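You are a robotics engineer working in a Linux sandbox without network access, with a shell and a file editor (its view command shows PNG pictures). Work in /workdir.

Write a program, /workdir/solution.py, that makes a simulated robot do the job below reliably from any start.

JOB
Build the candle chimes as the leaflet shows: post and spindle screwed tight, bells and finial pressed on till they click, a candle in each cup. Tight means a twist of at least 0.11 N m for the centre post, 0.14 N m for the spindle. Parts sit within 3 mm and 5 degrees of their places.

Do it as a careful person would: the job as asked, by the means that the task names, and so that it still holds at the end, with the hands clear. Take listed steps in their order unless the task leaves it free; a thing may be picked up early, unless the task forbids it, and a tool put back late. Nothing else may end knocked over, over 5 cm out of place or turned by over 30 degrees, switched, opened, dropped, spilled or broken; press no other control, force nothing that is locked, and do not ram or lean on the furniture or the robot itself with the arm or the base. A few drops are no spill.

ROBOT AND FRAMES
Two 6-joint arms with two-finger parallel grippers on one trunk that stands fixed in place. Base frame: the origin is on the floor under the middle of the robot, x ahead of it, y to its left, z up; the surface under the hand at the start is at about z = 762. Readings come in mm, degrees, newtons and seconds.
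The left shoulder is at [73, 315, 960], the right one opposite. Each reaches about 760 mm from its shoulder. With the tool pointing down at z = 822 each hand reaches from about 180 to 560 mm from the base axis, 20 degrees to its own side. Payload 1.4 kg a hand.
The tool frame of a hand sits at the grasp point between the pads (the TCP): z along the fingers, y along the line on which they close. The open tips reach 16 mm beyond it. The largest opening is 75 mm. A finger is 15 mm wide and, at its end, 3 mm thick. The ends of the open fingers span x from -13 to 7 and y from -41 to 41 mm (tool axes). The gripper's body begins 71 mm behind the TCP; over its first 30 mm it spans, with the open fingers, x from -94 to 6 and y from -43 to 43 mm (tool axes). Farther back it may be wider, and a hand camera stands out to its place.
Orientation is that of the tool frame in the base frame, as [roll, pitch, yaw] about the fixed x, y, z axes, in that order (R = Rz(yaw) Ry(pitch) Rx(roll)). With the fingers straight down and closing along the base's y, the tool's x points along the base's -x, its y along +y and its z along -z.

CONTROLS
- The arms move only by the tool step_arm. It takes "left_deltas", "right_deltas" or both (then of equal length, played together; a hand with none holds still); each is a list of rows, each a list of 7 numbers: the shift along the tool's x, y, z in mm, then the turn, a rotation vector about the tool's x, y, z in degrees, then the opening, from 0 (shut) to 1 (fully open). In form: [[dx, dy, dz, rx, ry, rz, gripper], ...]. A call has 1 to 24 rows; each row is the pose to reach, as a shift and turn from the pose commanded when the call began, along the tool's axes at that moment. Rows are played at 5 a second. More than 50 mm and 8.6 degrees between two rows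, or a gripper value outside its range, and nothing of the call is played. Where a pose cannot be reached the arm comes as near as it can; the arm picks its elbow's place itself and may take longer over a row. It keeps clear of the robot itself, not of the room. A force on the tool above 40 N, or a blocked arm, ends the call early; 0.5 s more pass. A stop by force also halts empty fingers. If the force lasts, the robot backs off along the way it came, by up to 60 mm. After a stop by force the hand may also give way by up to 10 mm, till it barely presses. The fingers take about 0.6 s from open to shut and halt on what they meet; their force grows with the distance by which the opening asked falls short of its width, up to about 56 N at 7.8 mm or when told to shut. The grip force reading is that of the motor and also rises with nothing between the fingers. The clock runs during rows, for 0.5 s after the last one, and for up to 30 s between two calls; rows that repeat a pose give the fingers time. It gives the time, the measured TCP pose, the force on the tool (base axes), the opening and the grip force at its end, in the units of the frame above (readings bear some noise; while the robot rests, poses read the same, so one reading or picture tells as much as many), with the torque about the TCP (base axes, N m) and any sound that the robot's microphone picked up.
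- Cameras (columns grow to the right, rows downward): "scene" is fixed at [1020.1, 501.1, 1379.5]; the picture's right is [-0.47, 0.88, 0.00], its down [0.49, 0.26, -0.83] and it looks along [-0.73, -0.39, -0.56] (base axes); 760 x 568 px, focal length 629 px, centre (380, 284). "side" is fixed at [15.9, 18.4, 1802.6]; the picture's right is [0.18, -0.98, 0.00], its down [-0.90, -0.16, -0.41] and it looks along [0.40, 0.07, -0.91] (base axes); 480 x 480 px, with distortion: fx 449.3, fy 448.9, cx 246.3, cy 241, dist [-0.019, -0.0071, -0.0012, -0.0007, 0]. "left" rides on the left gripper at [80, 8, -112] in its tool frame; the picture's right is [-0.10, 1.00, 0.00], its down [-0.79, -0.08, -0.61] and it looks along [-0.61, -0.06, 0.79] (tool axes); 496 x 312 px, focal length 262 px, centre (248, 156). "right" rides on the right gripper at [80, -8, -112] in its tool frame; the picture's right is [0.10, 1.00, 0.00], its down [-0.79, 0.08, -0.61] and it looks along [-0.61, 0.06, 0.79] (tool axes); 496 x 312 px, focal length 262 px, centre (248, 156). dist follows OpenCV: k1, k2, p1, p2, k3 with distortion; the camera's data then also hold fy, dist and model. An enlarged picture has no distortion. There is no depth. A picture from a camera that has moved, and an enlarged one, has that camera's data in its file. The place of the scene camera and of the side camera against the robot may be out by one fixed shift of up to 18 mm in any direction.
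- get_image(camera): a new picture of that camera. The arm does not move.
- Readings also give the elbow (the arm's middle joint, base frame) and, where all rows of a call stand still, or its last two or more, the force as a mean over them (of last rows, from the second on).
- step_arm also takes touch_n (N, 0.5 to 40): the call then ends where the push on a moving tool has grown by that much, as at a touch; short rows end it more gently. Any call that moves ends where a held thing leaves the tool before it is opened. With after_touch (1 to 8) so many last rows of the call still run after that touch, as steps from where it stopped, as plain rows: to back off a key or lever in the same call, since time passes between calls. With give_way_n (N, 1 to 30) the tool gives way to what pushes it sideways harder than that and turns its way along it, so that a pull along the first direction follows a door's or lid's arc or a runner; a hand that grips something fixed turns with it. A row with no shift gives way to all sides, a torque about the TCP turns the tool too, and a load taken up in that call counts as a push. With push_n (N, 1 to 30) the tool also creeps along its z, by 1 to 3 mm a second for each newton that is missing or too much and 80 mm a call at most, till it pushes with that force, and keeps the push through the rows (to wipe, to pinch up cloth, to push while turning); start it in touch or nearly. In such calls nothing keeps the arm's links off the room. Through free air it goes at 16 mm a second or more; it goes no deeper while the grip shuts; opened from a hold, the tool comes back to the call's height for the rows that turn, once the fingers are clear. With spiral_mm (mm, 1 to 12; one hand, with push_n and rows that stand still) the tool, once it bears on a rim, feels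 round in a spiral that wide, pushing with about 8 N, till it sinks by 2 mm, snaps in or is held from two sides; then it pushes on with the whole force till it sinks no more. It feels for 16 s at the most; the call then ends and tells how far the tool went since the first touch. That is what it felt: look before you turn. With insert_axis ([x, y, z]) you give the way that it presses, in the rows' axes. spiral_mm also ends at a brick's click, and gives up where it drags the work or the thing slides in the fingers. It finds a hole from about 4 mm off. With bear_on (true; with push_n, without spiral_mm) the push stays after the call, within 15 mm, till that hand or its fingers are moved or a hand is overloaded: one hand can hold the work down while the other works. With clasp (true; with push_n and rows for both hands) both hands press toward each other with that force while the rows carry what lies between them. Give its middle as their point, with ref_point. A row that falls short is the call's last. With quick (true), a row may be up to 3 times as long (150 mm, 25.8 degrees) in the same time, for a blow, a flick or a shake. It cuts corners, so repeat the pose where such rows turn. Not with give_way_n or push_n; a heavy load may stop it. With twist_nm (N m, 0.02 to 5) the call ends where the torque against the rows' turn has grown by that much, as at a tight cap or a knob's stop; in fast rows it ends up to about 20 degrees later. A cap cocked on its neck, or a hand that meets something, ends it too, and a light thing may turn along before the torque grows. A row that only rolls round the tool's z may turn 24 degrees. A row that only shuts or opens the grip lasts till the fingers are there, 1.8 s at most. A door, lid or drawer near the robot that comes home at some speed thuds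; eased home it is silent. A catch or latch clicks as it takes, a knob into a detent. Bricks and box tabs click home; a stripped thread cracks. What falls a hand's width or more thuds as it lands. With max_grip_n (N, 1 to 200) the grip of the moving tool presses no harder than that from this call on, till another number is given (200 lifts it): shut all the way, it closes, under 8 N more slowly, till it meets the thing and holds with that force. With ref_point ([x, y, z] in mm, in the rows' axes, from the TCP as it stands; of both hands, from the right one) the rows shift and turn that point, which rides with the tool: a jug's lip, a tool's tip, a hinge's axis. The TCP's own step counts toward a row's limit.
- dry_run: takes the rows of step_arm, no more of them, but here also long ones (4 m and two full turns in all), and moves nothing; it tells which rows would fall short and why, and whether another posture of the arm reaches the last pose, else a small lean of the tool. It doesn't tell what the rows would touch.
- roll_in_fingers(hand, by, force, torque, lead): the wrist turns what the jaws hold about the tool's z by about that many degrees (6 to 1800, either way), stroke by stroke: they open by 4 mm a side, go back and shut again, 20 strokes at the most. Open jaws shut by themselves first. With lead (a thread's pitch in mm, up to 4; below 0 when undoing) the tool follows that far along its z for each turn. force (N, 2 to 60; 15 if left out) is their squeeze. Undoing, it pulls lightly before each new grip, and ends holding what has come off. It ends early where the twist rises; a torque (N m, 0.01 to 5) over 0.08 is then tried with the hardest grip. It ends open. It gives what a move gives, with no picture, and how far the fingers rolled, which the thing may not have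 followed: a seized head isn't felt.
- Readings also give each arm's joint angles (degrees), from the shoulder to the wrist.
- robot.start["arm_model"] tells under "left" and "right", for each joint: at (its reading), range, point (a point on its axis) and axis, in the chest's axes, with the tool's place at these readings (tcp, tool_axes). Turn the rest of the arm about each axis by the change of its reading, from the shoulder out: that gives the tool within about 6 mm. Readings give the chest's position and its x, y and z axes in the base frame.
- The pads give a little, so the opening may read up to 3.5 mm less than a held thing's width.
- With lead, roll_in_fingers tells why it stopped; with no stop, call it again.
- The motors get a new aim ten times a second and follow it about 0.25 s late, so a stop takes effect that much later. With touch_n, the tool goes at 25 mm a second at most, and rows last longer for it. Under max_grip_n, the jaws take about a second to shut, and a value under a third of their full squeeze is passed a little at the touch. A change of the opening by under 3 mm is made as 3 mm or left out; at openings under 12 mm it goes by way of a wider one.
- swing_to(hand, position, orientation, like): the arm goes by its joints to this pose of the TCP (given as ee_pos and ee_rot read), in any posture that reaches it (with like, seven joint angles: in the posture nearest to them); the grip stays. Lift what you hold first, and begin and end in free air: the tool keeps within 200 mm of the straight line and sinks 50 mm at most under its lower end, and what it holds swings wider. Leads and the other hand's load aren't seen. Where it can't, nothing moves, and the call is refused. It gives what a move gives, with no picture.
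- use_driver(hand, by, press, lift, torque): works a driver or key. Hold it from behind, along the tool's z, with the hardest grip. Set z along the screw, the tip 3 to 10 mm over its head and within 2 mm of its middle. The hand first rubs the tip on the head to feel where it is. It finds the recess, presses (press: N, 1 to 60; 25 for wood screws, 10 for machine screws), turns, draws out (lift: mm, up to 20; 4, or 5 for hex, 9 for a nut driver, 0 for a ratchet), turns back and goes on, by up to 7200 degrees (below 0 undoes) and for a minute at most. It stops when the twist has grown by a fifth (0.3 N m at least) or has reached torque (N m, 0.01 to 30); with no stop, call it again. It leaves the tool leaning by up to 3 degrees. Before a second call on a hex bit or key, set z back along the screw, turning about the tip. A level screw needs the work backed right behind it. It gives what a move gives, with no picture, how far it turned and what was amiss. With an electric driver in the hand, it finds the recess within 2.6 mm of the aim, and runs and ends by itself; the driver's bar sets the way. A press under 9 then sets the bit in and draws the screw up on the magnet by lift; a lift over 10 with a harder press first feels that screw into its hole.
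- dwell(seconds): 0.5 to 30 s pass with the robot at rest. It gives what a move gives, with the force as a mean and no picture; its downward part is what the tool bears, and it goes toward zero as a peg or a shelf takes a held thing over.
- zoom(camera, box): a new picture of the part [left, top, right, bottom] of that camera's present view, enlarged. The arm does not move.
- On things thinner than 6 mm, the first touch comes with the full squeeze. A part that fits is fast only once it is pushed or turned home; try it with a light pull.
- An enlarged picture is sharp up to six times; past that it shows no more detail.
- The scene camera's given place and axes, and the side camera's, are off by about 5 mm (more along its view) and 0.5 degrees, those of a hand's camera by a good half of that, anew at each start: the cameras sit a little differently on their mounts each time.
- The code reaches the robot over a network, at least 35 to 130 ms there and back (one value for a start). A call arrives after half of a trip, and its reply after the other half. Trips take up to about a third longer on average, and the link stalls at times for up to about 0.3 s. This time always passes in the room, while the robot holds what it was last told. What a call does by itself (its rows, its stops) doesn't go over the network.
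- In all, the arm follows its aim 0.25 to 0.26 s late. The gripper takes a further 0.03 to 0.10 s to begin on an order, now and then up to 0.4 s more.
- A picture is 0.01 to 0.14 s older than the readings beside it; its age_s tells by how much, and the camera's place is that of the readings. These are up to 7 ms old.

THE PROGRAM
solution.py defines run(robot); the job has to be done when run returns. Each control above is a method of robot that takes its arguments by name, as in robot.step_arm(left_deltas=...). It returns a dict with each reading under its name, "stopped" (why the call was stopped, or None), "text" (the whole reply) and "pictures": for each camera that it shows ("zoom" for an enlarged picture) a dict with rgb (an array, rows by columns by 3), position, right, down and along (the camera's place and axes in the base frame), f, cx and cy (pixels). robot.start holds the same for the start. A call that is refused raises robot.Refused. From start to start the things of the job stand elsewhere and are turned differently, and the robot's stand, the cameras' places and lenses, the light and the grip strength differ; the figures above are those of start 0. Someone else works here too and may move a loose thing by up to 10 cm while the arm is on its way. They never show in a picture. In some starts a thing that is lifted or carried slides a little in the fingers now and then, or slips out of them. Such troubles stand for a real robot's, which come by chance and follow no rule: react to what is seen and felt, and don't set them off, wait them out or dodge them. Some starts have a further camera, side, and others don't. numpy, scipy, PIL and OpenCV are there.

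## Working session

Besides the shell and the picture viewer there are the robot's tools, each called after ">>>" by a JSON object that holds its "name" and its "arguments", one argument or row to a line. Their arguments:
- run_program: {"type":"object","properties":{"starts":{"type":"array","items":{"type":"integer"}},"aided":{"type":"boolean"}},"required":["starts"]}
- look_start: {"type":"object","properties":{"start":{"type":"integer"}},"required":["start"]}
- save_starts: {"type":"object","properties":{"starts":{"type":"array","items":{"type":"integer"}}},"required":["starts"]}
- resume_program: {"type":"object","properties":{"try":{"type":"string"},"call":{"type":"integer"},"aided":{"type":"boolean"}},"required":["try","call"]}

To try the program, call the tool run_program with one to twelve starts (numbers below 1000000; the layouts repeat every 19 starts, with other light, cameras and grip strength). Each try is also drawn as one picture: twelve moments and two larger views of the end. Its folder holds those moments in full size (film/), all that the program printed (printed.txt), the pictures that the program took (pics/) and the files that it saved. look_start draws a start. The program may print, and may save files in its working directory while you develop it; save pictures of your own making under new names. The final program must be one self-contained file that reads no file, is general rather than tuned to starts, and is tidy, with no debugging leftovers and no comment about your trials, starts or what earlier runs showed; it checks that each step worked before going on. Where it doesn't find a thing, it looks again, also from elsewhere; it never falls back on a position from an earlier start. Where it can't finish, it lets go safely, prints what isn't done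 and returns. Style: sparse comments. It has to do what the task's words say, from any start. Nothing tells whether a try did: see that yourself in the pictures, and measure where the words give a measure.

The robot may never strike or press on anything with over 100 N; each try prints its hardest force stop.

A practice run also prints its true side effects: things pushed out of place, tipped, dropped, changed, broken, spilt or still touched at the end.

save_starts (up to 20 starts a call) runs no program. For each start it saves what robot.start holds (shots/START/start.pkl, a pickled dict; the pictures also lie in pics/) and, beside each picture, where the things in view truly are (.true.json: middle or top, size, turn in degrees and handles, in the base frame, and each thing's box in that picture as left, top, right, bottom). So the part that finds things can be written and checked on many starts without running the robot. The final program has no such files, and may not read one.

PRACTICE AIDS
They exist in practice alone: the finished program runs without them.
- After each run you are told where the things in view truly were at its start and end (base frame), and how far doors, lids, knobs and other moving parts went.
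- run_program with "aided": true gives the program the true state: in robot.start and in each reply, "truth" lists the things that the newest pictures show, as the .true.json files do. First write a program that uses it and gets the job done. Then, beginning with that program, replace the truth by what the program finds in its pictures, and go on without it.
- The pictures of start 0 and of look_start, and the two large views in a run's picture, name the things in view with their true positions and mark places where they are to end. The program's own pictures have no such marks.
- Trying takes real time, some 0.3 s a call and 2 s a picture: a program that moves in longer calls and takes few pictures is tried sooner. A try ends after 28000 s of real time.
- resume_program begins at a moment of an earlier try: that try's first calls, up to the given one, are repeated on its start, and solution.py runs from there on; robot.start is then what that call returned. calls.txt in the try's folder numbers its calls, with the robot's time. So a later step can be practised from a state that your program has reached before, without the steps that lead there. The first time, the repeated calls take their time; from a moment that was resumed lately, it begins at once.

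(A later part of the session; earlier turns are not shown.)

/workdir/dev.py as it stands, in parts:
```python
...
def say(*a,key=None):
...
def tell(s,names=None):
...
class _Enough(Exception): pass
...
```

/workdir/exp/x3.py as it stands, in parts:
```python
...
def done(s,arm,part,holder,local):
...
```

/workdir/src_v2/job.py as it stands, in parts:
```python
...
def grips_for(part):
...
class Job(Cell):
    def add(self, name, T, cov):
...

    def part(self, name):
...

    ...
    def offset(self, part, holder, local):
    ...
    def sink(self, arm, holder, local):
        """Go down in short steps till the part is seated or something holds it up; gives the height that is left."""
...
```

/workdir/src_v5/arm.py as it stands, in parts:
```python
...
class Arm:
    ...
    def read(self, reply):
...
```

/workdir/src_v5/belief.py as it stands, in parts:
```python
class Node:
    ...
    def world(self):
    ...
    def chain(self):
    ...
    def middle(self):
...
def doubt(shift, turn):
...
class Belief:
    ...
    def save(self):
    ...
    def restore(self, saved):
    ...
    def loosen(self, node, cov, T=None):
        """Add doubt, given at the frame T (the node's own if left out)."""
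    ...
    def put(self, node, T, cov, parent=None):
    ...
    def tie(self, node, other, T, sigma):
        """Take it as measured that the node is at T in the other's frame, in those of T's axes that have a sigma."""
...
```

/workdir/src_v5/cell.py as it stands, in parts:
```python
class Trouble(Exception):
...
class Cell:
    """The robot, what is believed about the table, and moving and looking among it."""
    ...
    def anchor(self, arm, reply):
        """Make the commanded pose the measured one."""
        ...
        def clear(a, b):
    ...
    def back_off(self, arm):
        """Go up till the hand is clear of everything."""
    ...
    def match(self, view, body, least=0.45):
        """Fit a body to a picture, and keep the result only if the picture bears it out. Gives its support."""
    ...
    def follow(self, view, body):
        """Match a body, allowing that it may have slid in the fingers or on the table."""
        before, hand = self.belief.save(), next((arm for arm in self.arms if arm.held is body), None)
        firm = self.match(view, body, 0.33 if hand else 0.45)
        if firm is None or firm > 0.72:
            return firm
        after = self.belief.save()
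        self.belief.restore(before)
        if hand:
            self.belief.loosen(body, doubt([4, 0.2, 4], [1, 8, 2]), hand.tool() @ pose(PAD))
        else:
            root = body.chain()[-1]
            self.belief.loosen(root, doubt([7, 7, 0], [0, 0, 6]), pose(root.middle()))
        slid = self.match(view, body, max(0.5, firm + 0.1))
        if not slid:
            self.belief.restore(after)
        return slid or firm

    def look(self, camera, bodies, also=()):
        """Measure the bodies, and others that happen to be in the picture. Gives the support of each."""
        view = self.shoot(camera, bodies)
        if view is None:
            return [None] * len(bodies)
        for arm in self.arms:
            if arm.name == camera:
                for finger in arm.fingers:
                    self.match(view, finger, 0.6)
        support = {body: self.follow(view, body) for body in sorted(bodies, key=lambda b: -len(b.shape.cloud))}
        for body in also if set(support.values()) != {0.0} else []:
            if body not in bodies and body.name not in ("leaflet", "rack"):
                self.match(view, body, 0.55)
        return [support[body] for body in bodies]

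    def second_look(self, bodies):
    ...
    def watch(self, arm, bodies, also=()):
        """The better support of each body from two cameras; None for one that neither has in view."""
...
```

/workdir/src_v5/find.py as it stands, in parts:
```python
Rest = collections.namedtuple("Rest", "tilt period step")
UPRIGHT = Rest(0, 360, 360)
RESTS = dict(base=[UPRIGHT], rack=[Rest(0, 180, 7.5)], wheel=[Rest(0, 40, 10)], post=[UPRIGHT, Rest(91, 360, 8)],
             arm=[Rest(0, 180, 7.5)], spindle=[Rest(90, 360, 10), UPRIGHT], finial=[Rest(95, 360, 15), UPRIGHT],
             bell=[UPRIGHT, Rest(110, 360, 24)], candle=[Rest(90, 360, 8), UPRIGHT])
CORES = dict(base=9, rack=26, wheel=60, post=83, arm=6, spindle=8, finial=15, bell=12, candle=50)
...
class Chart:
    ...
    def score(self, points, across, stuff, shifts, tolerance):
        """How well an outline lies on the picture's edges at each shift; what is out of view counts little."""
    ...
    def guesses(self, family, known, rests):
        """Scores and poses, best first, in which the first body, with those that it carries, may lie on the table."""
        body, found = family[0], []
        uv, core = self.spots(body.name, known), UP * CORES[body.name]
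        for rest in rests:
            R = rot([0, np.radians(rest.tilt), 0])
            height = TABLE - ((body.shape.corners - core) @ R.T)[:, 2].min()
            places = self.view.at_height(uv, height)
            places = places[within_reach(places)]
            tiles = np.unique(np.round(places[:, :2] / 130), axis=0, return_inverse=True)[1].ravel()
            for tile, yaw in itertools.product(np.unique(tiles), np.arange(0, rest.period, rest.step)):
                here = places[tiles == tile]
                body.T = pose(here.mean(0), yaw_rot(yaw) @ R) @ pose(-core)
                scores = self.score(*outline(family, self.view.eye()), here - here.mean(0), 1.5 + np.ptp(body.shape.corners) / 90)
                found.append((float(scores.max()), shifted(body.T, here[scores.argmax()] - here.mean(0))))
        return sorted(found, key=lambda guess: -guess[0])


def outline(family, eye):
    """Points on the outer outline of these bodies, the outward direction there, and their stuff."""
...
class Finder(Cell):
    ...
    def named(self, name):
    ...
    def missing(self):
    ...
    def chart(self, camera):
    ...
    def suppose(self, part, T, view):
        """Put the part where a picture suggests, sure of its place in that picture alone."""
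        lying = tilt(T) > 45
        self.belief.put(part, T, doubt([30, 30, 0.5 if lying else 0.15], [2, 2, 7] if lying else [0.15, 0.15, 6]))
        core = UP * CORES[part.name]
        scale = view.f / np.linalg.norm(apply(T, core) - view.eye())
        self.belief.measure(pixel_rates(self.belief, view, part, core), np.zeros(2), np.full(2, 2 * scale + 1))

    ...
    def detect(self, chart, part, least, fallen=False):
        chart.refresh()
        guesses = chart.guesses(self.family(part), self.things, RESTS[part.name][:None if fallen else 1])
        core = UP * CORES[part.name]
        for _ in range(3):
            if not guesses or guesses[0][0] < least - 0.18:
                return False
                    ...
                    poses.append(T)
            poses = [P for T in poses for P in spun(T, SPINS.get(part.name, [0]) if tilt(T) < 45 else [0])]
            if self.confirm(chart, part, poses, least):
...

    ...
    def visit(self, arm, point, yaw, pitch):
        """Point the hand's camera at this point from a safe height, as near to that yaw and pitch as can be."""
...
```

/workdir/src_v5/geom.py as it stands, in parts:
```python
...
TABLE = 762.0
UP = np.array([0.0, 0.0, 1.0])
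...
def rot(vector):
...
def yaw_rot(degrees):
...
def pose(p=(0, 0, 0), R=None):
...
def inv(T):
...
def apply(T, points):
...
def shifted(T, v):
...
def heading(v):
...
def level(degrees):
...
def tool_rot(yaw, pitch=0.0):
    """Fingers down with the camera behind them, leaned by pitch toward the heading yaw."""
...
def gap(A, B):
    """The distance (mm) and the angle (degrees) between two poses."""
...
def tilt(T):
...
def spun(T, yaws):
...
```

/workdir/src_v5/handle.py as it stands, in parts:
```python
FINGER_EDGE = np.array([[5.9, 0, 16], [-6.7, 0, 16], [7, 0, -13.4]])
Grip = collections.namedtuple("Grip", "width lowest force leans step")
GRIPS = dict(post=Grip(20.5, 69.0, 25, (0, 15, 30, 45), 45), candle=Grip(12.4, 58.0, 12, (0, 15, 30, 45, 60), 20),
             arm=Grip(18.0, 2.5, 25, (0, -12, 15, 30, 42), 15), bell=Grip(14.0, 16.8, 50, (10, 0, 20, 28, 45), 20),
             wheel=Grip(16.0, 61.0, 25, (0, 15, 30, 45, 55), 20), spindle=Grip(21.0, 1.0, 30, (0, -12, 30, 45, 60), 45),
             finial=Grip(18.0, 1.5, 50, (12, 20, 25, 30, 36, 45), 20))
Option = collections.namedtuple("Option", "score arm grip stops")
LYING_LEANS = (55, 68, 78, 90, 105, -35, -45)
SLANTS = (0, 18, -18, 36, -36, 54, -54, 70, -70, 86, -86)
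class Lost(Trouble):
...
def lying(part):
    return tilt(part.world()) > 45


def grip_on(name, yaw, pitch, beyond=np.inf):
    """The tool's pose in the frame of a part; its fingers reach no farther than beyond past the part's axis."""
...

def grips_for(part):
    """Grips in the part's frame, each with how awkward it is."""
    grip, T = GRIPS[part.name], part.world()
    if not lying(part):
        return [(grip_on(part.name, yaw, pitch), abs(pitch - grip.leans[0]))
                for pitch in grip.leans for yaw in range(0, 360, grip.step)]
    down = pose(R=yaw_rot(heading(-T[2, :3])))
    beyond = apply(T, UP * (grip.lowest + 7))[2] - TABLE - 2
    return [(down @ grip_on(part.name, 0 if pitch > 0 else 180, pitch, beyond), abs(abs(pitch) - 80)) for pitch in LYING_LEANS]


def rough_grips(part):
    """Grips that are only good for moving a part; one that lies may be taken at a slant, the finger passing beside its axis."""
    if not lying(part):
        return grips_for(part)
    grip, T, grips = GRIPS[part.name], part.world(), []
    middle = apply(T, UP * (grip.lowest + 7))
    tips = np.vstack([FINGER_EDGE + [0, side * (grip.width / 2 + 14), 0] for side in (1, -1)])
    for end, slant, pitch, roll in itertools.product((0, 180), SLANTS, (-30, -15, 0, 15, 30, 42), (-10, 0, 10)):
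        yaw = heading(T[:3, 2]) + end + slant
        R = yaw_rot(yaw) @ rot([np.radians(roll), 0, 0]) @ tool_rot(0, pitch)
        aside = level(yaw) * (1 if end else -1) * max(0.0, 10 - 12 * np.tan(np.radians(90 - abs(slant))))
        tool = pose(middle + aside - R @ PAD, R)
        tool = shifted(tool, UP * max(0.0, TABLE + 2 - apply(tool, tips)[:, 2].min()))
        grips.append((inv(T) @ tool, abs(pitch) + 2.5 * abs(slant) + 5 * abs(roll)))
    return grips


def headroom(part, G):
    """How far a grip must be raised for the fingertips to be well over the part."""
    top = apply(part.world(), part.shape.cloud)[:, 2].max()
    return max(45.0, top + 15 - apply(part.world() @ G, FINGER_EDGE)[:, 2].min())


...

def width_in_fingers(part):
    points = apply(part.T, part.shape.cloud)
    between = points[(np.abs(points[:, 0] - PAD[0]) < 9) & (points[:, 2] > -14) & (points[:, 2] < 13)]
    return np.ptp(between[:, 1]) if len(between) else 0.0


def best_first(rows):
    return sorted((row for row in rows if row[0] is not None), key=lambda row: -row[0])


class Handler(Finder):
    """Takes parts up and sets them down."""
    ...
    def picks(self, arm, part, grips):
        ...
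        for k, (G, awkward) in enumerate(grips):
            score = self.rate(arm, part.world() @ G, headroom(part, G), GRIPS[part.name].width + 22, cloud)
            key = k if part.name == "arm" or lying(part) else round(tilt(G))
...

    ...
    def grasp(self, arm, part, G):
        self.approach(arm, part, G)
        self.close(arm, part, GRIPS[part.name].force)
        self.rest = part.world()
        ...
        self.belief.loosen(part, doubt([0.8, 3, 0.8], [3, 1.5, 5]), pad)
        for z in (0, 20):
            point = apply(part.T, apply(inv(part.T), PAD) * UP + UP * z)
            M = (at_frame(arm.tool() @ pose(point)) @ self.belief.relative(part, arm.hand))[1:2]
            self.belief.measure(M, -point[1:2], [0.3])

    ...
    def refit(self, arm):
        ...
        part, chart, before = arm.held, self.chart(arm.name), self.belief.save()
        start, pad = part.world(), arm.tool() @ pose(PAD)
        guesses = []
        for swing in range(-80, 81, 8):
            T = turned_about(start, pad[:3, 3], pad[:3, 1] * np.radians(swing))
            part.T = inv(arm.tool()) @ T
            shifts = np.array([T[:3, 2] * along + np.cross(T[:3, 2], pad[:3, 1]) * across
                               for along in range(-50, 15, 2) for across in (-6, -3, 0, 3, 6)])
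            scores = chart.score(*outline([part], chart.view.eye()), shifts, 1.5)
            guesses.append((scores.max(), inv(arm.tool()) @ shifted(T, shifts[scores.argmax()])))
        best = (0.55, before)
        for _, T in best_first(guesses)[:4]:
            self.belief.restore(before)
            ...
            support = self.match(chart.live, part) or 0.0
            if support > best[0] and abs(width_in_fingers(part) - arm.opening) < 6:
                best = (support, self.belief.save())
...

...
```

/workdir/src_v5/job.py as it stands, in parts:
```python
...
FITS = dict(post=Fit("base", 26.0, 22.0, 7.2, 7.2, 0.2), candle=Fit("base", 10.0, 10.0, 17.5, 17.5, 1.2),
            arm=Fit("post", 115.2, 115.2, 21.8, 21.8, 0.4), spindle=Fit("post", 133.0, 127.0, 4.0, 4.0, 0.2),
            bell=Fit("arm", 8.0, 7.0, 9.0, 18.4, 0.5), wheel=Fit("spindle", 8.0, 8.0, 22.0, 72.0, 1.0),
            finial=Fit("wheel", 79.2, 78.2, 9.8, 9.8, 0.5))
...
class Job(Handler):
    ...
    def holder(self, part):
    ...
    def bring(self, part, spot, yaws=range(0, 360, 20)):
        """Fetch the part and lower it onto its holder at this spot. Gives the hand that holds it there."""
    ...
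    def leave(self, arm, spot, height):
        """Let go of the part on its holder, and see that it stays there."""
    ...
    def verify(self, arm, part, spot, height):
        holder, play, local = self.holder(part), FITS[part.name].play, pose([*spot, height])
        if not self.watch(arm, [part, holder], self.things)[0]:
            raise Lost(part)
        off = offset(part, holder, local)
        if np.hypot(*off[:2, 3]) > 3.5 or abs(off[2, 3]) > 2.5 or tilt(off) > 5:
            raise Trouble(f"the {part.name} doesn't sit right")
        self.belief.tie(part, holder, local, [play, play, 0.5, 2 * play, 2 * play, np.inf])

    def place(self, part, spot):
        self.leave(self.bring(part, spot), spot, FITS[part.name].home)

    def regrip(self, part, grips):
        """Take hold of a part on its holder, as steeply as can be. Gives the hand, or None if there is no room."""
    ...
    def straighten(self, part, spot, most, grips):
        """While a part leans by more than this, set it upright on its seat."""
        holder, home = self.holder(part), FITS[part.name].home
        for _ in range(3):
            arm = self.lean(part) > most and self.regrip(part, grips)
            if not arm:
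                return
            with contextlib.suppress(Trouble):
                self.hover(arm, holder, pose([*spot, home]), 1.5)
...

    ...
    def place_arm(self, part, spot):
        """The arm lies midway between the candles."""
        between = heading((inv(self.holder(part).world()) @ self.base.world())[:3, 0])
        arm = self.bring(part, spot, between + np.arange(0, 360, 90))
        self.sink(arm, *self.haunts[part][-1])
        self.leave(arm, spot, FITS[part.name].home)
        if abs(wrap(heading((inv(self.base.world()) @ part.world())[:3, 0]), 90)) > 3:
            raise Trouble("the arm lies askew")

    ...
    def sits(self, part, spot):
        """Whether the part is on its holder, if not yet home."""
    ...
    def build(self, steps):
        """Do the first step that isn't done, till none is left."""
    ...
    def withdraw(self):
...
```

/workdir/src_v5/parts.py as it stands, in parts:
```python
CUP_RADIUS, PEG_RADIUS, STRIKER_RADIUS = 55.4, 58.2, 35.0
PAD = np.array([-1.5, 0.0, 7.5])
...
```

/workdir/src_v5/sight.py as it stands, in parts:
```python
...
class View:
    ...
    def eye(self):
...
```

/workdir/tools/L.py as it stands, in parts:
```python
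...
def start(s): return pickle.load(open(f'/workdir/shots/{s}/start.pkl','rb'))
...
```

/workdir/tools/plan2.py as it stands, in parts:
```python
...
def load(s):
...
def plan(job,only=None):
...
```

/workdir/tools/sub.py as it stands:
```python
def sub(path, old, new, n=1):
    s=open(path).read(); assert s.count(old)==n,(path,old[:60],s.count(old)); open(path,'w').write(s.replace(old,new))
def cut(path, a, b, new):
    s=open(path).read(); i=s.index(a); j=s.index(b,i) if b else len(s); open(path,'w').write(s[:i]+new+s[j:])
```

View /tmp/m.png

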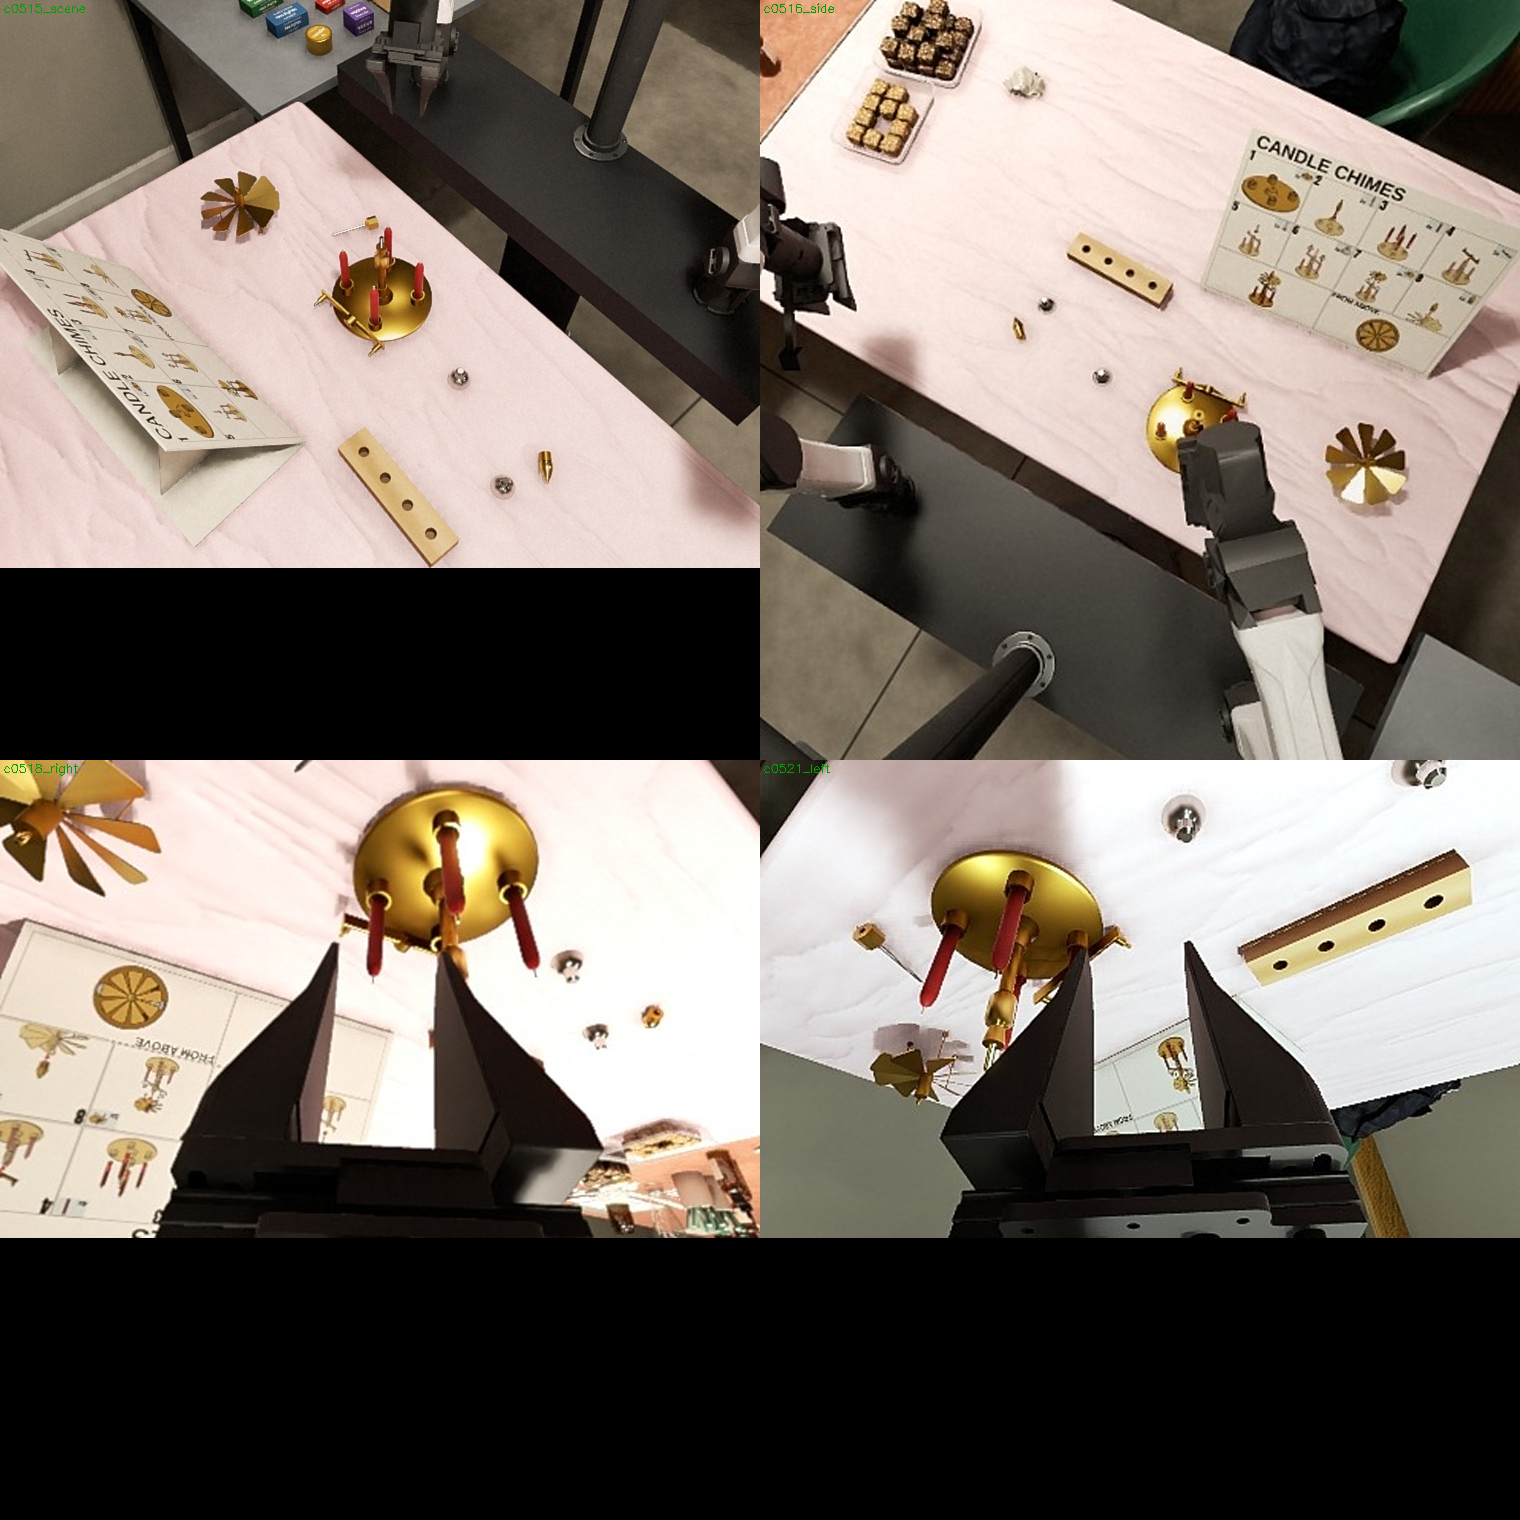

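```bash
cd /workdir && cat > /tmp/e1.py <<'E'
exec(open('/workdir/tools/sub.py').read())
C='/workdir/src/cell.py'; J='/workdir/src/job.py'
sub(C,'''            root = body.chain()[-1]
            self.belief.loosen(root, doubt([7, 7, 0], [0, 0, 6]), pose(root.middle()))
''','''            root = body.chain()[-1]
            centred = np.hypot(*(body.middle() - root.middle())[:2]) < 10
            self.belief.loosen(root, doubt([7, 7, 0], 0))
            self.belief.loosen(body if centred else root, doubt(0, [0, 0, 6]), pose(root.middle()))
''',1)
sub(C,'''        support = {body: self.follow(view, body) for body in sorted(bodies, key=lambda b: -len(b.shape.cloud))}
        for body in also if set(support.values()) != {0.0} else []:
            if body not in bodies and body.name not in ("leaflet", "rack"):
                self.match(view, body, 0.55)
        return [support[body] for body in bodies]
''','''        others = [body for body in also if body not in bodies and body.name not in ("leaflet", "rack")]
        asked, others = (sorted(group, key=lambda body: -len(body.shape.cloud)) for group in (bodies, others))
        before, fits = self.belief.save(), []
        # What is fitted first may settle on a wrong edge and so spoil the rest.
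        for order in (asked + others, others + asked):
            self.belief.restore(before)
            support = {body: self.follow(view, body) if body in asked else self.match(view, body, 0.55) for body in order}
            fits.append((sum(filter(None, support.values())), support, self.belief.save()))
            if not others or 0.0 not in support.values():
                break
        _, support, state = max(fits, key=lambda fit: fit[0])
        self.belief.restore(state)
        return [support[body] for body in bodies]
''',1)
sub(J,'''        holder, play, local = self.holder(part), FITS[part.name].play, pose([*spot, height])
        if not self.watch(arm, [part, holder], self.things)[0]:
            raise Lost(part)
        off = offset(part, holder, local)
        if np.hypot(*off[:2, 3]) > 3.5 or abs(off[2, 3]) > 2.5 or tilt(off) > 5:
            raise Trouble(f"the {part.name} doesn't sit right")
        self.belief.tie(part, holder, local, [play, play, 0.5, 2 * play, 2 * play, np.inf])
''','''        holder, play, local = self.holder(part), FITS[part.name].play, pose([*spot, height])
        for again in (False, True):
            if again:
                self.back_off(arm)
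                self.visit(arm, part.middle(), 0, 25)
                self.belief.loosen(part, doubt(2, 2), pose(part.middle()))
            seen, off = self.watch(arm, [part, holder], self.things)[0], offset(part, holder, local)
            if seen and np.hypot(*off[:2, 3]) < 3.5 and abs(off[2, 3]) < 2.5 and tilt(off) < 5:
                return self.belief.tie(part, holder, local, [play, play, 0.5, 2 * play, 2 * play, np.inf])
        raise Trouble(f"the {part.name} doesn't sit right") if seen else Lost(part)
''',1)
sub(J,'''        between = heading((inv(self.holder(part).world()) @ self.base.world())[:3, 0])
        arm = self.bring(part, spot, between + np.arange(0, 360, 90))
        self.sink(arm, *self.haunts[part][-1])
        self.leave(arm, spot, FITS[part.name].home)
''','''        holder, home = self.holder(part), FITS[part.name].home
        yaws = heading((inv(holder.world()) @ self.base.world())[:3, 0]) + np.arange(0, 360, 90)
        arm = (self.sits(part, spot) and self.regrip(part, grips_for(part))) or self.bring(part, spot, yaws)
        self.sink(arm, holder, min(spun(pose([*spot, home]), yaws), key=lambda seat: gap(holder.world() @ seat, part.world())[1]))
        self.leave(arm, spot, home)
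''',1)
E
python3 /tmp/e1.py && cat > exp/drop.py <<'E'
UNTIL=99
NO_SIDE=lambda st: int(abs(st['left_ee_pos'][0])*10)%3==0
DROP={'post':.8,'candle':.4,'arm':.8,'spindle':.8,'bell':.6,'wheel':.8,'finial':.8}
def HOOK(job):
    rng=np.random.default_rng(int(abs(job.robot.start['left_ee_pos'][1])*10)); done=set(); left={}
    lift,grasp=Handler.lift,Handler.grasp; flag=[False]
    def l(s,arm,part,G):
        flag[0]=True
        try: return lift(s,arm,part,G)
        finally: flag[0]=False
    def g(s,arm,part,G):
        grasp(s,arm,part,G); left.clear()
        if flag[0] and part not in done:
            done.add(part)
            if rng.random()<DROP.get(part.name,0): left[arm]=int(rng.integers(4,17))
    Handler.lift,Handler.grasp=l,g
    call=Cell.call
    def c(s,name,**a):
        for arm in list(left):
            k=arm.name+'_deltas'
            if arm.held is None: left.clear()
            elif name=='step_arm' and k in a:
                rows=[list(r) for r in a[k]]
                if left[arm]>=len(rows): left[arm]-=len(rows); continue
                j=left.pop(arm); rows=(rows+[list(rows[-1]) for _ in range(3)])[:min(24,j+2)]
                for r in rows[max(0,j-1):]: r[6]=(arm.opening+14)/75
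                say('DROP',arm.held.name,'from',arm.held.middle())
                r=call(s,name,**{k:rows}); r=call(s,name,**{k:[[0]*7]*3}); s.anchor(arm,r)
                r['stopped']='the held thing left the tool; the commanded pose is now the measured one'; return r
        return call(s,name,**a)
    Cell.call=c
    while True:
        try: job.build(_STEPS); say('DONE'); state(job); raise _Enough()
        except Trouble as e:
            st=[x for x in _STEPS if x.part not in job.done]
            say('GAVE UP',repr(e),st and st[0].text,'#%d'%_N[0]); tell(job)
            if not st or st[0].part.name in('post','spindle','wheel','arm'): raise
            job.withdraw(); job.done.add(st[0].part)
            for p in job.missing(): job.parts.remove(p)
E
./mk.sh dev.py exp/drop.py && grep -n "def sub" -A8 tools/sub.py
```

```text
1:def sub(path, old, new, n=1):
2-    s=open(path).read(); assert s.count(old)==n,(path,old[:60],s.count(old)); open(path,'w').write(s.replace(old,new))
3-def cut(path, a, b, new):
4-    s=open(path).read(); i=s.index(a); j=s.index(b,i) if b else len(s); open(path,'w').write(s[:i]+new+s[j:])
```

```bash
cd /workdir && cat > /tmp/e2.py <<'E'
exec(open('/workdir/tools/sub.py').read())
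F='/workdir/src/find.py'; H='/workdir/src/handle.py'
sub(F,'Rest = collections.namedtuple("Rest", "tilt period step")','Rest = collections.namedtuple("Rest", "tilt period step toward", defaults=[0])')
sub(F,'''RESTS = dict(base=[UPRIGHT], rack=[Rest(0, 180, 7.5)], wheel=[Rest(0, 40, 10)], post=[UPRIGHT, Rest(91, 360, 8)],
             arm=[Rest(0, 180, 7.5)], spindle=[Rest(90, 360, 10), UPRIGHT], finial=[Rest(95, 360, 15), UPRIGHT],
             bell=[UPRIGHT, Rest(110, 360, 24)], candle=[Rest(90, 360, 8), UPRIGHT])''',
'''RESTS = dict(base=[UPRIGHT], rack=[Rest(0, 180, 7.5)], wheel=[Rest(0, 40, 10), Rest(44, 360, 10, 180)],
             post=[UPRIGHT, Rest(91, 360, 8)], arm=[Rest(0, 180, 7.5), Rest(90, 360, 7.5, 90)],
             spindle=[Rest(90, 360, 10), UPRIGHT], finial=[Rest(95, 360, 15), UPRIGHT],
             bell=[UPRIGHT, Rest(110, 360, 24)], candle=[Rest(90, 360, 8), UPRIGHT])''')
sub(F,'R = rot([0, np.radians(rest.tilt), 0])','R = rot(level(rest.toward + 90) * np.radians(rest.tilt))')
sub(F,'''        lying = tilt(T) > 45
        self.belief.put(part, T, doubt([30, 30, 0.5 if lying else 0.15], [2, 2, 7] if lying else [0.15, 0.15, 6]))
''','''        self.belief.put(part, T, doubt([30, 30, 0.5], [2, 2, 7]) if tilt(T) > 20 else doubt([30, 30, 0.15], [0.15, 0.15, 6]))
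''')
sub(F,'if tilt(T) < 45 else [0])]','if tilt(T) < 20 else [0])]')
sub(H,'''finial=Grip(18.0, 1.5, 50, (12, 20, 25, 30, 36, 45), 20))''','''finial=Grip(18.0, 1.5, 50, (12, 20, 25, 30, 36, 45), 20), peg=Grip(8.6, 5.5, 30, (), 0))''')
sub(H,'''    return tilt(part.world()) > 45
''','''    return tilt(part.world()) > 60


def handles(part):
    """The kind of grip for the part, and the frames about whose z it is gripped; a fallen arm is taken by a peg."""
    if part.name == "arm" and lying(part):
        return "peg", [pose([side * PEG_RADIUS, 0, 0]) for side in (1, -1)]
    return part.name, [np.eye(4)]


def grip_of(part):
    return GRIPS[handles(part)[0]]
''')
cut(H,'def grips_for(part):','def headroom',
'''def grips_for(part):
    """Grips in the part's frame, each with how awkward it is."""
    (kind, frames), grip, T = handles(part), grip_of(part), part.world()
    if not lying(part):
        return [(grip_on(kind, yaw, pitch), abs(pitch - grip.leans[0]))
                for pitch in grip.leans for yaw in range(0, 360, grip.step)]
    down, grips = pose(R=yaw_rot(heading(-T[2, :3]))), []
    for F, pitch in itertools.product(frames, LYING_LEANS):
        beyond = apply(T @ F, UP * (grip.lowest + 7))[2] - TABLE - 2
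        grips.append((F @ down @ grip_on(kind, 0 if pitch > 0 else 180, pitch, beyond), abs(abs(pitch) - 80)))
    return grips


def rough_grips(part):
    """Grips that are only good for moving a part; one that lies may be taken at a slant, the finger passing beside its axis."""
    if not lying(part):
        return grips_for(part)
    grip, T, grips = grip_of(part), part.world(), []
    middles = [apply(T @ F, UP * (grip.lowest + 7)) for F in handles(part)[1]]
    tips = np.vstack([FINGER_EDGE + [0, side * (grip.width / 2 + 14), 0] for side in (1, -1)])
    for middle, end, slant, pitch, roll in itertools.product(middles, (0, 180), SLANTS, (-30, -15, 0, 15, 30, 42), (-10, 0, 10)):
        yaw = heading(T[:3, 2]) + end + slant
        R = yaw_rot(yaw) @ rot([np.radians(roll), 0, 0]) @ tool_rot(0, pitch)
        aside = level(yaw) * (1 if end else -1) * max(0.0, 10 - 12 * np.tan(np.radians(90 - abs(slant))))
        tool = pose(middle + aside - R @ PAD, R)
        tool = shifted(tool, UP * max(0.0, TABLE + 2 - apply(tool, tips)[:, 2].min()))
        grips.append((inv(T) @ tool, abs(pitch) + 2.5 * abs(slant) + 5 * abs(roll)))
    return grips


''')
s=open(H).read(); s=s.replace('GRIPS[part.name].width','grip_of(part).width').replace('GRIPS[part.name].force','grip_of(part).force'); open(H,'w').write(s)
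sub(H,'''(np.abs(points[:, 0] - PAD[0]) < 9) & (points[:, 2] > -14) & (points[:, 2] < 13)]''','''np.all(np.abs(points - [PAD[0], 0, 0]) < [9, 25, 13.5], axis=1)]''')
sub(H,'''        for z in (0, 20):
            point = apply(part.T, apply(inv(part.T), PAD) * UP + UP * z)
''','''        handle = min((part.T @ F for F in handles(part)[1]), key=lambda T: abs(T[1, 3]))
        for z in (0, 20):
            point = apply(handle, apply(inv(handle), PAD) * UP + UP * z)
''')
E
python3 /tmp/e2.py && ./mk.sh dev.py exp/drop.py && cat tools/ck.py | head -40; cat tools/plan2.py | head -40
```

```text
exec(open('/workdir/tools/L.py').read())
import types
_mod=types.ModuleType('devmod'); sys.modules['devmod']=_mod
for k,v in list(globals().items()):
    if isinstance(v,type): setattr(_mod,k,v)
def ck(path):
    n,s,extra=pickle.load(open(path,'rb')); s.shapes=make_shapes()
    for b in s.parts: b.shape=s.shapes[b.name]
    return s,extra
exec(open('/workdir/tools/ck.py').read())
def parked(job):
    for a in job.arms:
        q=a.solve(pose([250, 470 * a.sign, 985], tool_rot(40 * a.sign, 10))); a.joints.q=q; a.joints.nudge(np.zeros(6)); a.aimed=q
        for k,l in a.links.items(): l.T=a.joints.links[k]
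def gd(T): return 'lean %d/%d'%(180-tilt(T),wrap(heading(T[:3,1])-90))
def load(s):
    job,_=ck(f'/workdir/cks/{s}.pkl'); parked(job)
    class R: start=start(s)
    fresh=Job(R()); job.stand=fresh.stand
    for k,v in vars(fresh).items():
        if not hasattr(job,k): setattr(job,k,v)
    for a,b in zip(job.arms,fresh.arms): a.jaw_points=b.jaw_points; a.held_at=None; a.refused=[]
    across = [thing.middle()[1] for thing in job.things]; job.span=(min(across),max(across))
    return job
def plan(job,only=None):
    out=[]
    for st in job.steps():
        p=st.part; spot=st.spot; fit=FITS[p.name]; h=job.holder(p); yaws=range(0,360,20)
        if st.text.startswith('candle 1'):
            for x in [t for t in job.things if t.parent is None and lying(t) and t.middle()[0]<230]:
                g=grips_for(x)
                if not any(job.picks(a,x,g) for a in job.arms):
                    u=best_first(job.moving_options(x,job.places(x,x.world(),[(0.,a,G) for a in job.arms for G,_ in g[:3:2]])))
                    out.append('DRAW %s'%x.name+str([(int(o[0]),o[1].name,gd(o[3][0][0]),int(o[1].own_room(o[1].solve(o[3][0][0]))),o[3][1][0][:2,3].round()) for o in u]))
                    if u: x.T=u[0][3][1][0]@inv(u[0][2])
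        if p.name=='arm': yaws=heading((inv(h.world()) @ job.base.world())[:3, 0])+np.arange(0,360,90)
        seats=spun(h.world()@pose([*spot,fit.landing]),yaws); seat=seats[0]
        if only is None or p.name in only:
            t=time.process_time(); o=sorted(job.grip_options(p,seats,fit.over+16),key=lambda o:-o[0])
            txt='%s %s'%(p.name[:4],'%d%s'%(o[0][0],o[0][1].name[0]) if o else 'NONE')
            if o and only: txt+=' '+gd(o[0][3][0][0])
            if (not o or o[0][0]<68) and p.parent is None:
                pl=job.places(p,p.world(),job.onward(p,seats,fit.over+16)); u=best_first(job.moving_options(p,pl))
                if u: T=u[0][3][0][0]; sl=np.degrees(np.arcsin(T[:3,1]@p.world()[:3,2])); ro=np.degrees(np.arcsin(T[2,1])); rm=u[0][1].own_room(u[0][1].solve(T))
                txt+=' turn(%d) %s'%(len(pl),'%d%s %s slant %d roll %d stand %d to %s'%(u[0][0],u[0][1].name[0],gd(T),sl,ro,rm,u[0][3][1][0][:2,3].round()) if u else 'NONE')
            out.append(txt+(' (%.0fs)'%(time.process_time()-t) if time.process_time()-t>3 else ''))
        p.parent=h; p.T=inv(h.world())@shifted(seat,UP*(fit.home-fit.landing))
    return out
if __name__=='__main__':
```

```bash
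cd /workdir && cat > /tmp/e3.py <<'E'
exec(open('/workdir/tools/sub.py').read())
H='/workdir/src/handle.py'
cut(H,'def width_in_fingers','def best_first','''def width_in_fingers(part, T):
    """How wide the part is between the pads, at this pose in the hand."""
    points = apply(T, part.shape.cloud)
    between = points[np.all(np.abs(points - [PAD[0], 0, 0]) < [9, 25, 13.5], axis=1)]
    return np.ptp(between[:, 1]) if len(between) else 0.0


''')
cut(H,'''            shifts = np.array([T[:3, 2] * along''','''        best = (0.55, before)''','''            shifts = np.array([T[:3, 2] * along + np.cross(T[:3, 2], pad[:3, 1]) * across
                               for along in range(-50, 15, 2) for across in (-6, -3, 0, 3, 6)])
            scores = chart.score(*outline([part], chart.view.eye()), shifts, 1.5)
            ranked = ((scores[k], hand @ shifted(T, shifts[k])) for k in np.argsort(-scores))
            guesses += itertools.islice((guess for guess in ranked if abs(width_in_fingers(part, guess[1]) - arm.opening - 1) < 3), 1)
''')
sub(H,'''        start, pad = part.world(), arm.tool() @ pose(PAD)
''','''        start, pad, hand = part.world(), arm.tool() @ pose(PAD), inv(arm.tool())
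''')
sub(H,'''            part.T = inv(arm.tool()) @ T
''','''            part.T = hand @ T
''')
sub(H,'abs(width_in_fingers(part) - arm.opening) < 6','abs(width_in_fingers(part, part.T) - arm.opening) < 6')
E
python3 /tmp/e3.py && ./mk.sh dev.py exp/drop.py && export OMP_NUM_THREADS=1 OPENBLAS_NUM_THREADS=1 && cat > tools/plan3.py <<'E'
exec(open('/workdir/tools/plan2.py').read().split("if __name__")[0])
name=sys.argv[2]; rng=np.random.default_rng(1)
for s in map(int,sys.argv[1].split(',')):
  for k in range(4):
    job=load(s); p=job.named(name)[0]; rest=RESTS[name][0 if name in('spindle','finial','candle') else 1]
    others=cKDTree(np.vstack([apply(t.world(),t.shape.cloud) for t in job.things if t is not p]))
    while True:
        R=yaw_rot(rng.uniform(0,360))@rot(level(rest.toward+90)*np.radians(rest.tilt))
        m=p.middle()*rng.uniform(.5,1); m=p.middle()+(job.base.middle()-p.middle())*rng.uniform(0,.6)+rng.normal(0,35,3)
        T=pose(m,R)@pose(-UP*CORES[name]); T=shifted(T,UP*(TABLE-apply(T,p.shape.corners)[:,2].min()))
        if others.query(apply(T,p.shape.cloud))[0].min()>2 and m[0]>200: break
    p.parent=None; p.T=T; job.steps0=job.steps
    print(s,p.middle().round(),int(heading(T[:3,2])),'room %d'%others.query(apply(T,p.shape.cloud))[0].min(),[x for x in plan(job,[name]) if not x.startswith('DRAW')][:1],flush=True)
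E
(python3 tools/plan3.py 1,3,8 arm; python3 tools/plan3.py 1,3,8 wheel) > /tmp/a.txt 2>&1 & (python3 tools/plan3.py 1,3,8 post; python3 tools/plan3.py 1,3,8 bell; python3 tools/plan3.py 1,3,8 candle) > /tmp/b.txt 2>&1; wait; cat /tmp/a.txt /tmp/b.txt
```

```text
1 [ 314. -112.  771.] -85 room 39 ['arm 65r lean 21/-85 turn(96) 71r lean 0/-67 slant -18 roll 0 stand 155 to [241. -89.] (10s)']
1 [ 378. -122.  771.] -151 room 12 ['arm 69l lean 21/-151']
1 [357. -81. 771.] 76 room 26 ['arm NONE turn(94) 67l lean 14/-85 slant 18 roll 0 stand 81 to [316. 172.] (9s)']
1 [ 362. -195.  771.] -79 room 91 ['arm 69r lean 21/-79']
3 [ 244. -113.  771.] -176 room 36 ['arm NONE turn(28) 56r lean 0/-32 slant -36 roll 0 stand 19 to [ 424. -149.] (10s)']
3 [251. -52. 771.] 25 room 37 ['arm NONE turn(30) 70r lean 0/7 slant 18 roll 0 stand 19 to [ 415. -142.] (11s)']
3 [ 276. -110.  771.] 119 room 18 ['arm NONE turn(33) 61r lean 30/101 slant 17 roll 0 stand 96 to [ 381. -142.] (10s)']
3 [228. -75. 771.] 92 room 26 ['arm NONE turn(32) 54r lean 31/74 slant 17 roll 10 stand 62 to [ 418. -144.] (11s)']
8 [ 331. -214.  771.] -117 room 57 ['arm 69r lean 21/-117']
8 [ 331. -209.  771.] 48 room 70 ['arm 79r lean 21/48']
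8 [ 310. -149.  771.] 112 room 48 ['arm 75r lean 21/112']
8 [ 286. -159.  771.] 154 room 24 ['arm 72r lean 21/154']
1 [ 385. -283.  808.] 4 room 50 ['whee 84r lean 0/4']
1 [ 445. -233.  808.] 117 room 15 ['whee 81r lean 27/86']
1 [ 452. -268.  808.] -61 room 49 ['whee 82r lean 0/-61']
1 [ 426. -221.  808.] 166 room 4 ['whee 81l lean 74/-65']
3 [415. -86. 808.] -138 room 9 ['whee 79l lean 27/-107']
3 [ 314. -271.  808.] 10 room 82 ['whee 85r lean 14/10']
3 [ 342. -239.  808.] -27 room 50 ['whee 83r lean 14/-27']
3 [ 340. -262.  808.] 138 room 70 ['whee 82l lean 63/-92']
8 [ 482. -113.  808.] -157 room 58 ['whee 81l lean 27/-126']
8 [ 473. -109.  808.] -115 room 67 ['whee 79r lean 64/-11']
8 [459. -82. 808.] 47 room 36 ['whee 80l lean 27/16']
8 [ 473. -145.  808.] 47 room 53 ['whee 79r lean 18/32']
1 [503. -83. 773.] 118 room 6 ['post 89r lean 12/118']
1 [510. -26. 773.] 41 room 20 ['post NONE turn(112) 88r lean 14/41 slant 0 roll 0 stand 170 to [ 314. -239.] (5s)']
1 [ 507. -128.  773.] -169 room 18 ['post 70r lean 46/10']
1 [431. -84. 773.] 29 room 20 ['post NONE turn(104) 87r lean 0/29 slant 0 roll 0 stand 165 to [ 280. -237.] (6s)']
3 [ 393. -138.  773.] 152 room 49 ['post 83r lean 23/152']
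3 [ 346. -147.  773.] -41 room 32 ['post NONE turn(75) 72r lean 10/120 slant -17 roll 10 stand 99 to [ 423. -172.] (6s)']
3 [336. -97. 773.] 22 room 18 ['post 85r lean 12/22']
3 [ 373. -112.  773.] -132 room 16 ['post NONE turn(71) 89r lean 0/47 slant 0 roll 0 stand 133 to [ 447. -157.] (6s)']
8 [354. -75. 773.] 46 room 8 ['post 90r lean 12/46']
8 [319. -64. 773.] 73 room 12 ['post 93r lean 12/73']
8 [337.   6. 773.] -81 room 10 ['post 85l lean 12/-81']
8 [418. -24. 773.] -179 room 23 ['post 75r lean 46/0']
1 [289.  58. 773.] -62 room 24 ['bell NONE turn(70) 69r lean 14/117 slant 0 roll 0 stand 46 to [240. 133.] (7s)']
1 [270.  71. 773.] 118 room 37 ['bell 56r lean 19/118 turn(59) 75r lean 0/118 slant 0 roll 0 stand 10 to [246. 113.] (7s)']
1 [291. 101. 773.] 73 room 36 ['bell 77l lean 32/73']
1 [265.  66. 773.] -13 room 41 ['bell NONE turn(60) 63r lean 0/166 slant 0 roll 0 stand 5 to [273. 100.] (7s)']
3 [560. 290. 773.] -169 room 38 ['bell NONE turn(32) 65l lean 17/10 slant 3 roll -10 stand 179 to [484. 371.] (4s)']
3 [505. 250. 773.] 93 room 10 ['bell 79l lean 32/93']
3 [439. 216. 773.] -64 room 29 ['bell NONE turn(24) 70l lean 0/-64 slant 0 roll 0 stand 172 to [482. 400.] (5s)']
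3 [459. 136. 773.] 29 room 22 ['bell NONE turn(19) 64l lean 30/29 slant 0 roll 0 stand 157 to [277. 286.] (5s)']
8 [354. 329. 773.] 2 room 68 ['bell 48l lean 19/2 turn(65) 79l lean 0/2 slant 0 roll 0 stand 94 to [281. 392.] (5s)']
8 [407. 302. 773.] -129 room 43 ['bell NONE turn(48) 70l lean 15/50 slant 0 roll 0 stand 135 to [347. 337.] (5s)']
8 [393. 484. 773.] 152 room 47 ['bell 73l lean 32/152']
8 [381. 381. 773.] -41 room 64 ['bell 52l lean 19/-41 turn(59) 78l lean 0/-41 slant 0 roll 0 stand 142 to [346. 367.] (5s)']
1 [473. 133. 768.] -62 room 4 ['cand NONE turn(61) 77l lean 14/-62 slant 0 roll 0 stand 180 to [ 245. -146.] (5s)']
1 [442. 157. 768.] 73 room 11 ['cand NONE turn(67) 57l lean 17/37 slant 35 roll -10 stand 162 to [ 251. -178.] (5s)']
1 [522. 132. 768.] 41 room 8 ['cand NONE turn(62) 61l lean 14/5 slant 36 roll 0 stand 175 to [ 250. -178.] (5s)']
1 [495. 137. 768.] -169 room 11 ['cand 65l lean 45/10 turn(68) 66l lean 31/10 slant 0 roll 10 stand 165 to [ 246. -116.] (5s)']
3 [383. 212. 768.] 93 room 4 ['cand NONE turn(39) 76l lean 0/-86 slant 0 roll 0 stand 157 to [330. -89.] (5s)']
3 [393. 197. 768.] -41 room 10 ['cand 43l lean 12/-41 turn(42) 81l lean 14/-41 slant 0 roll 0 stand 136 to [ 356. -133.] (5s)']
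3 [387. 153. 768.] -132 room 10 ['cand NONE turn(36) 50r lean 31/11 slant -35 roll 10 stand 42 to [ 489. -150.] (6s)']
3 [397. 207. 768.] -132 room 2 ['cand 74l lean 45/47']
8 [502. 201. 768.] 46 room 10 ['cand NONE turn(86) 82l lean 0/46 slant 0 roll 0 stand 164 to [ 249. -120.] (5s)']
8 [484. 205. 768.] -77 room 11 ['cand 65l lean 12/-77 turn(93) 84l lean 0/-77 slant 0 roll 0 stand 169 to [284. 210.] (5s)']
8 [459. 202. 768.] -57 room 14 ['cand 59l lean 12/-57 turn(86) 81l lean 0/-57 slant 0 roll 0 stand 170 to [317.  34.] (5s)']
8 [484. 243. 768.] 111 room 4 ['cand NONE turn(91) 45l lean 31/-50 slant 17 roll 10 stand 179 to [310. 345.] (5s)']
```

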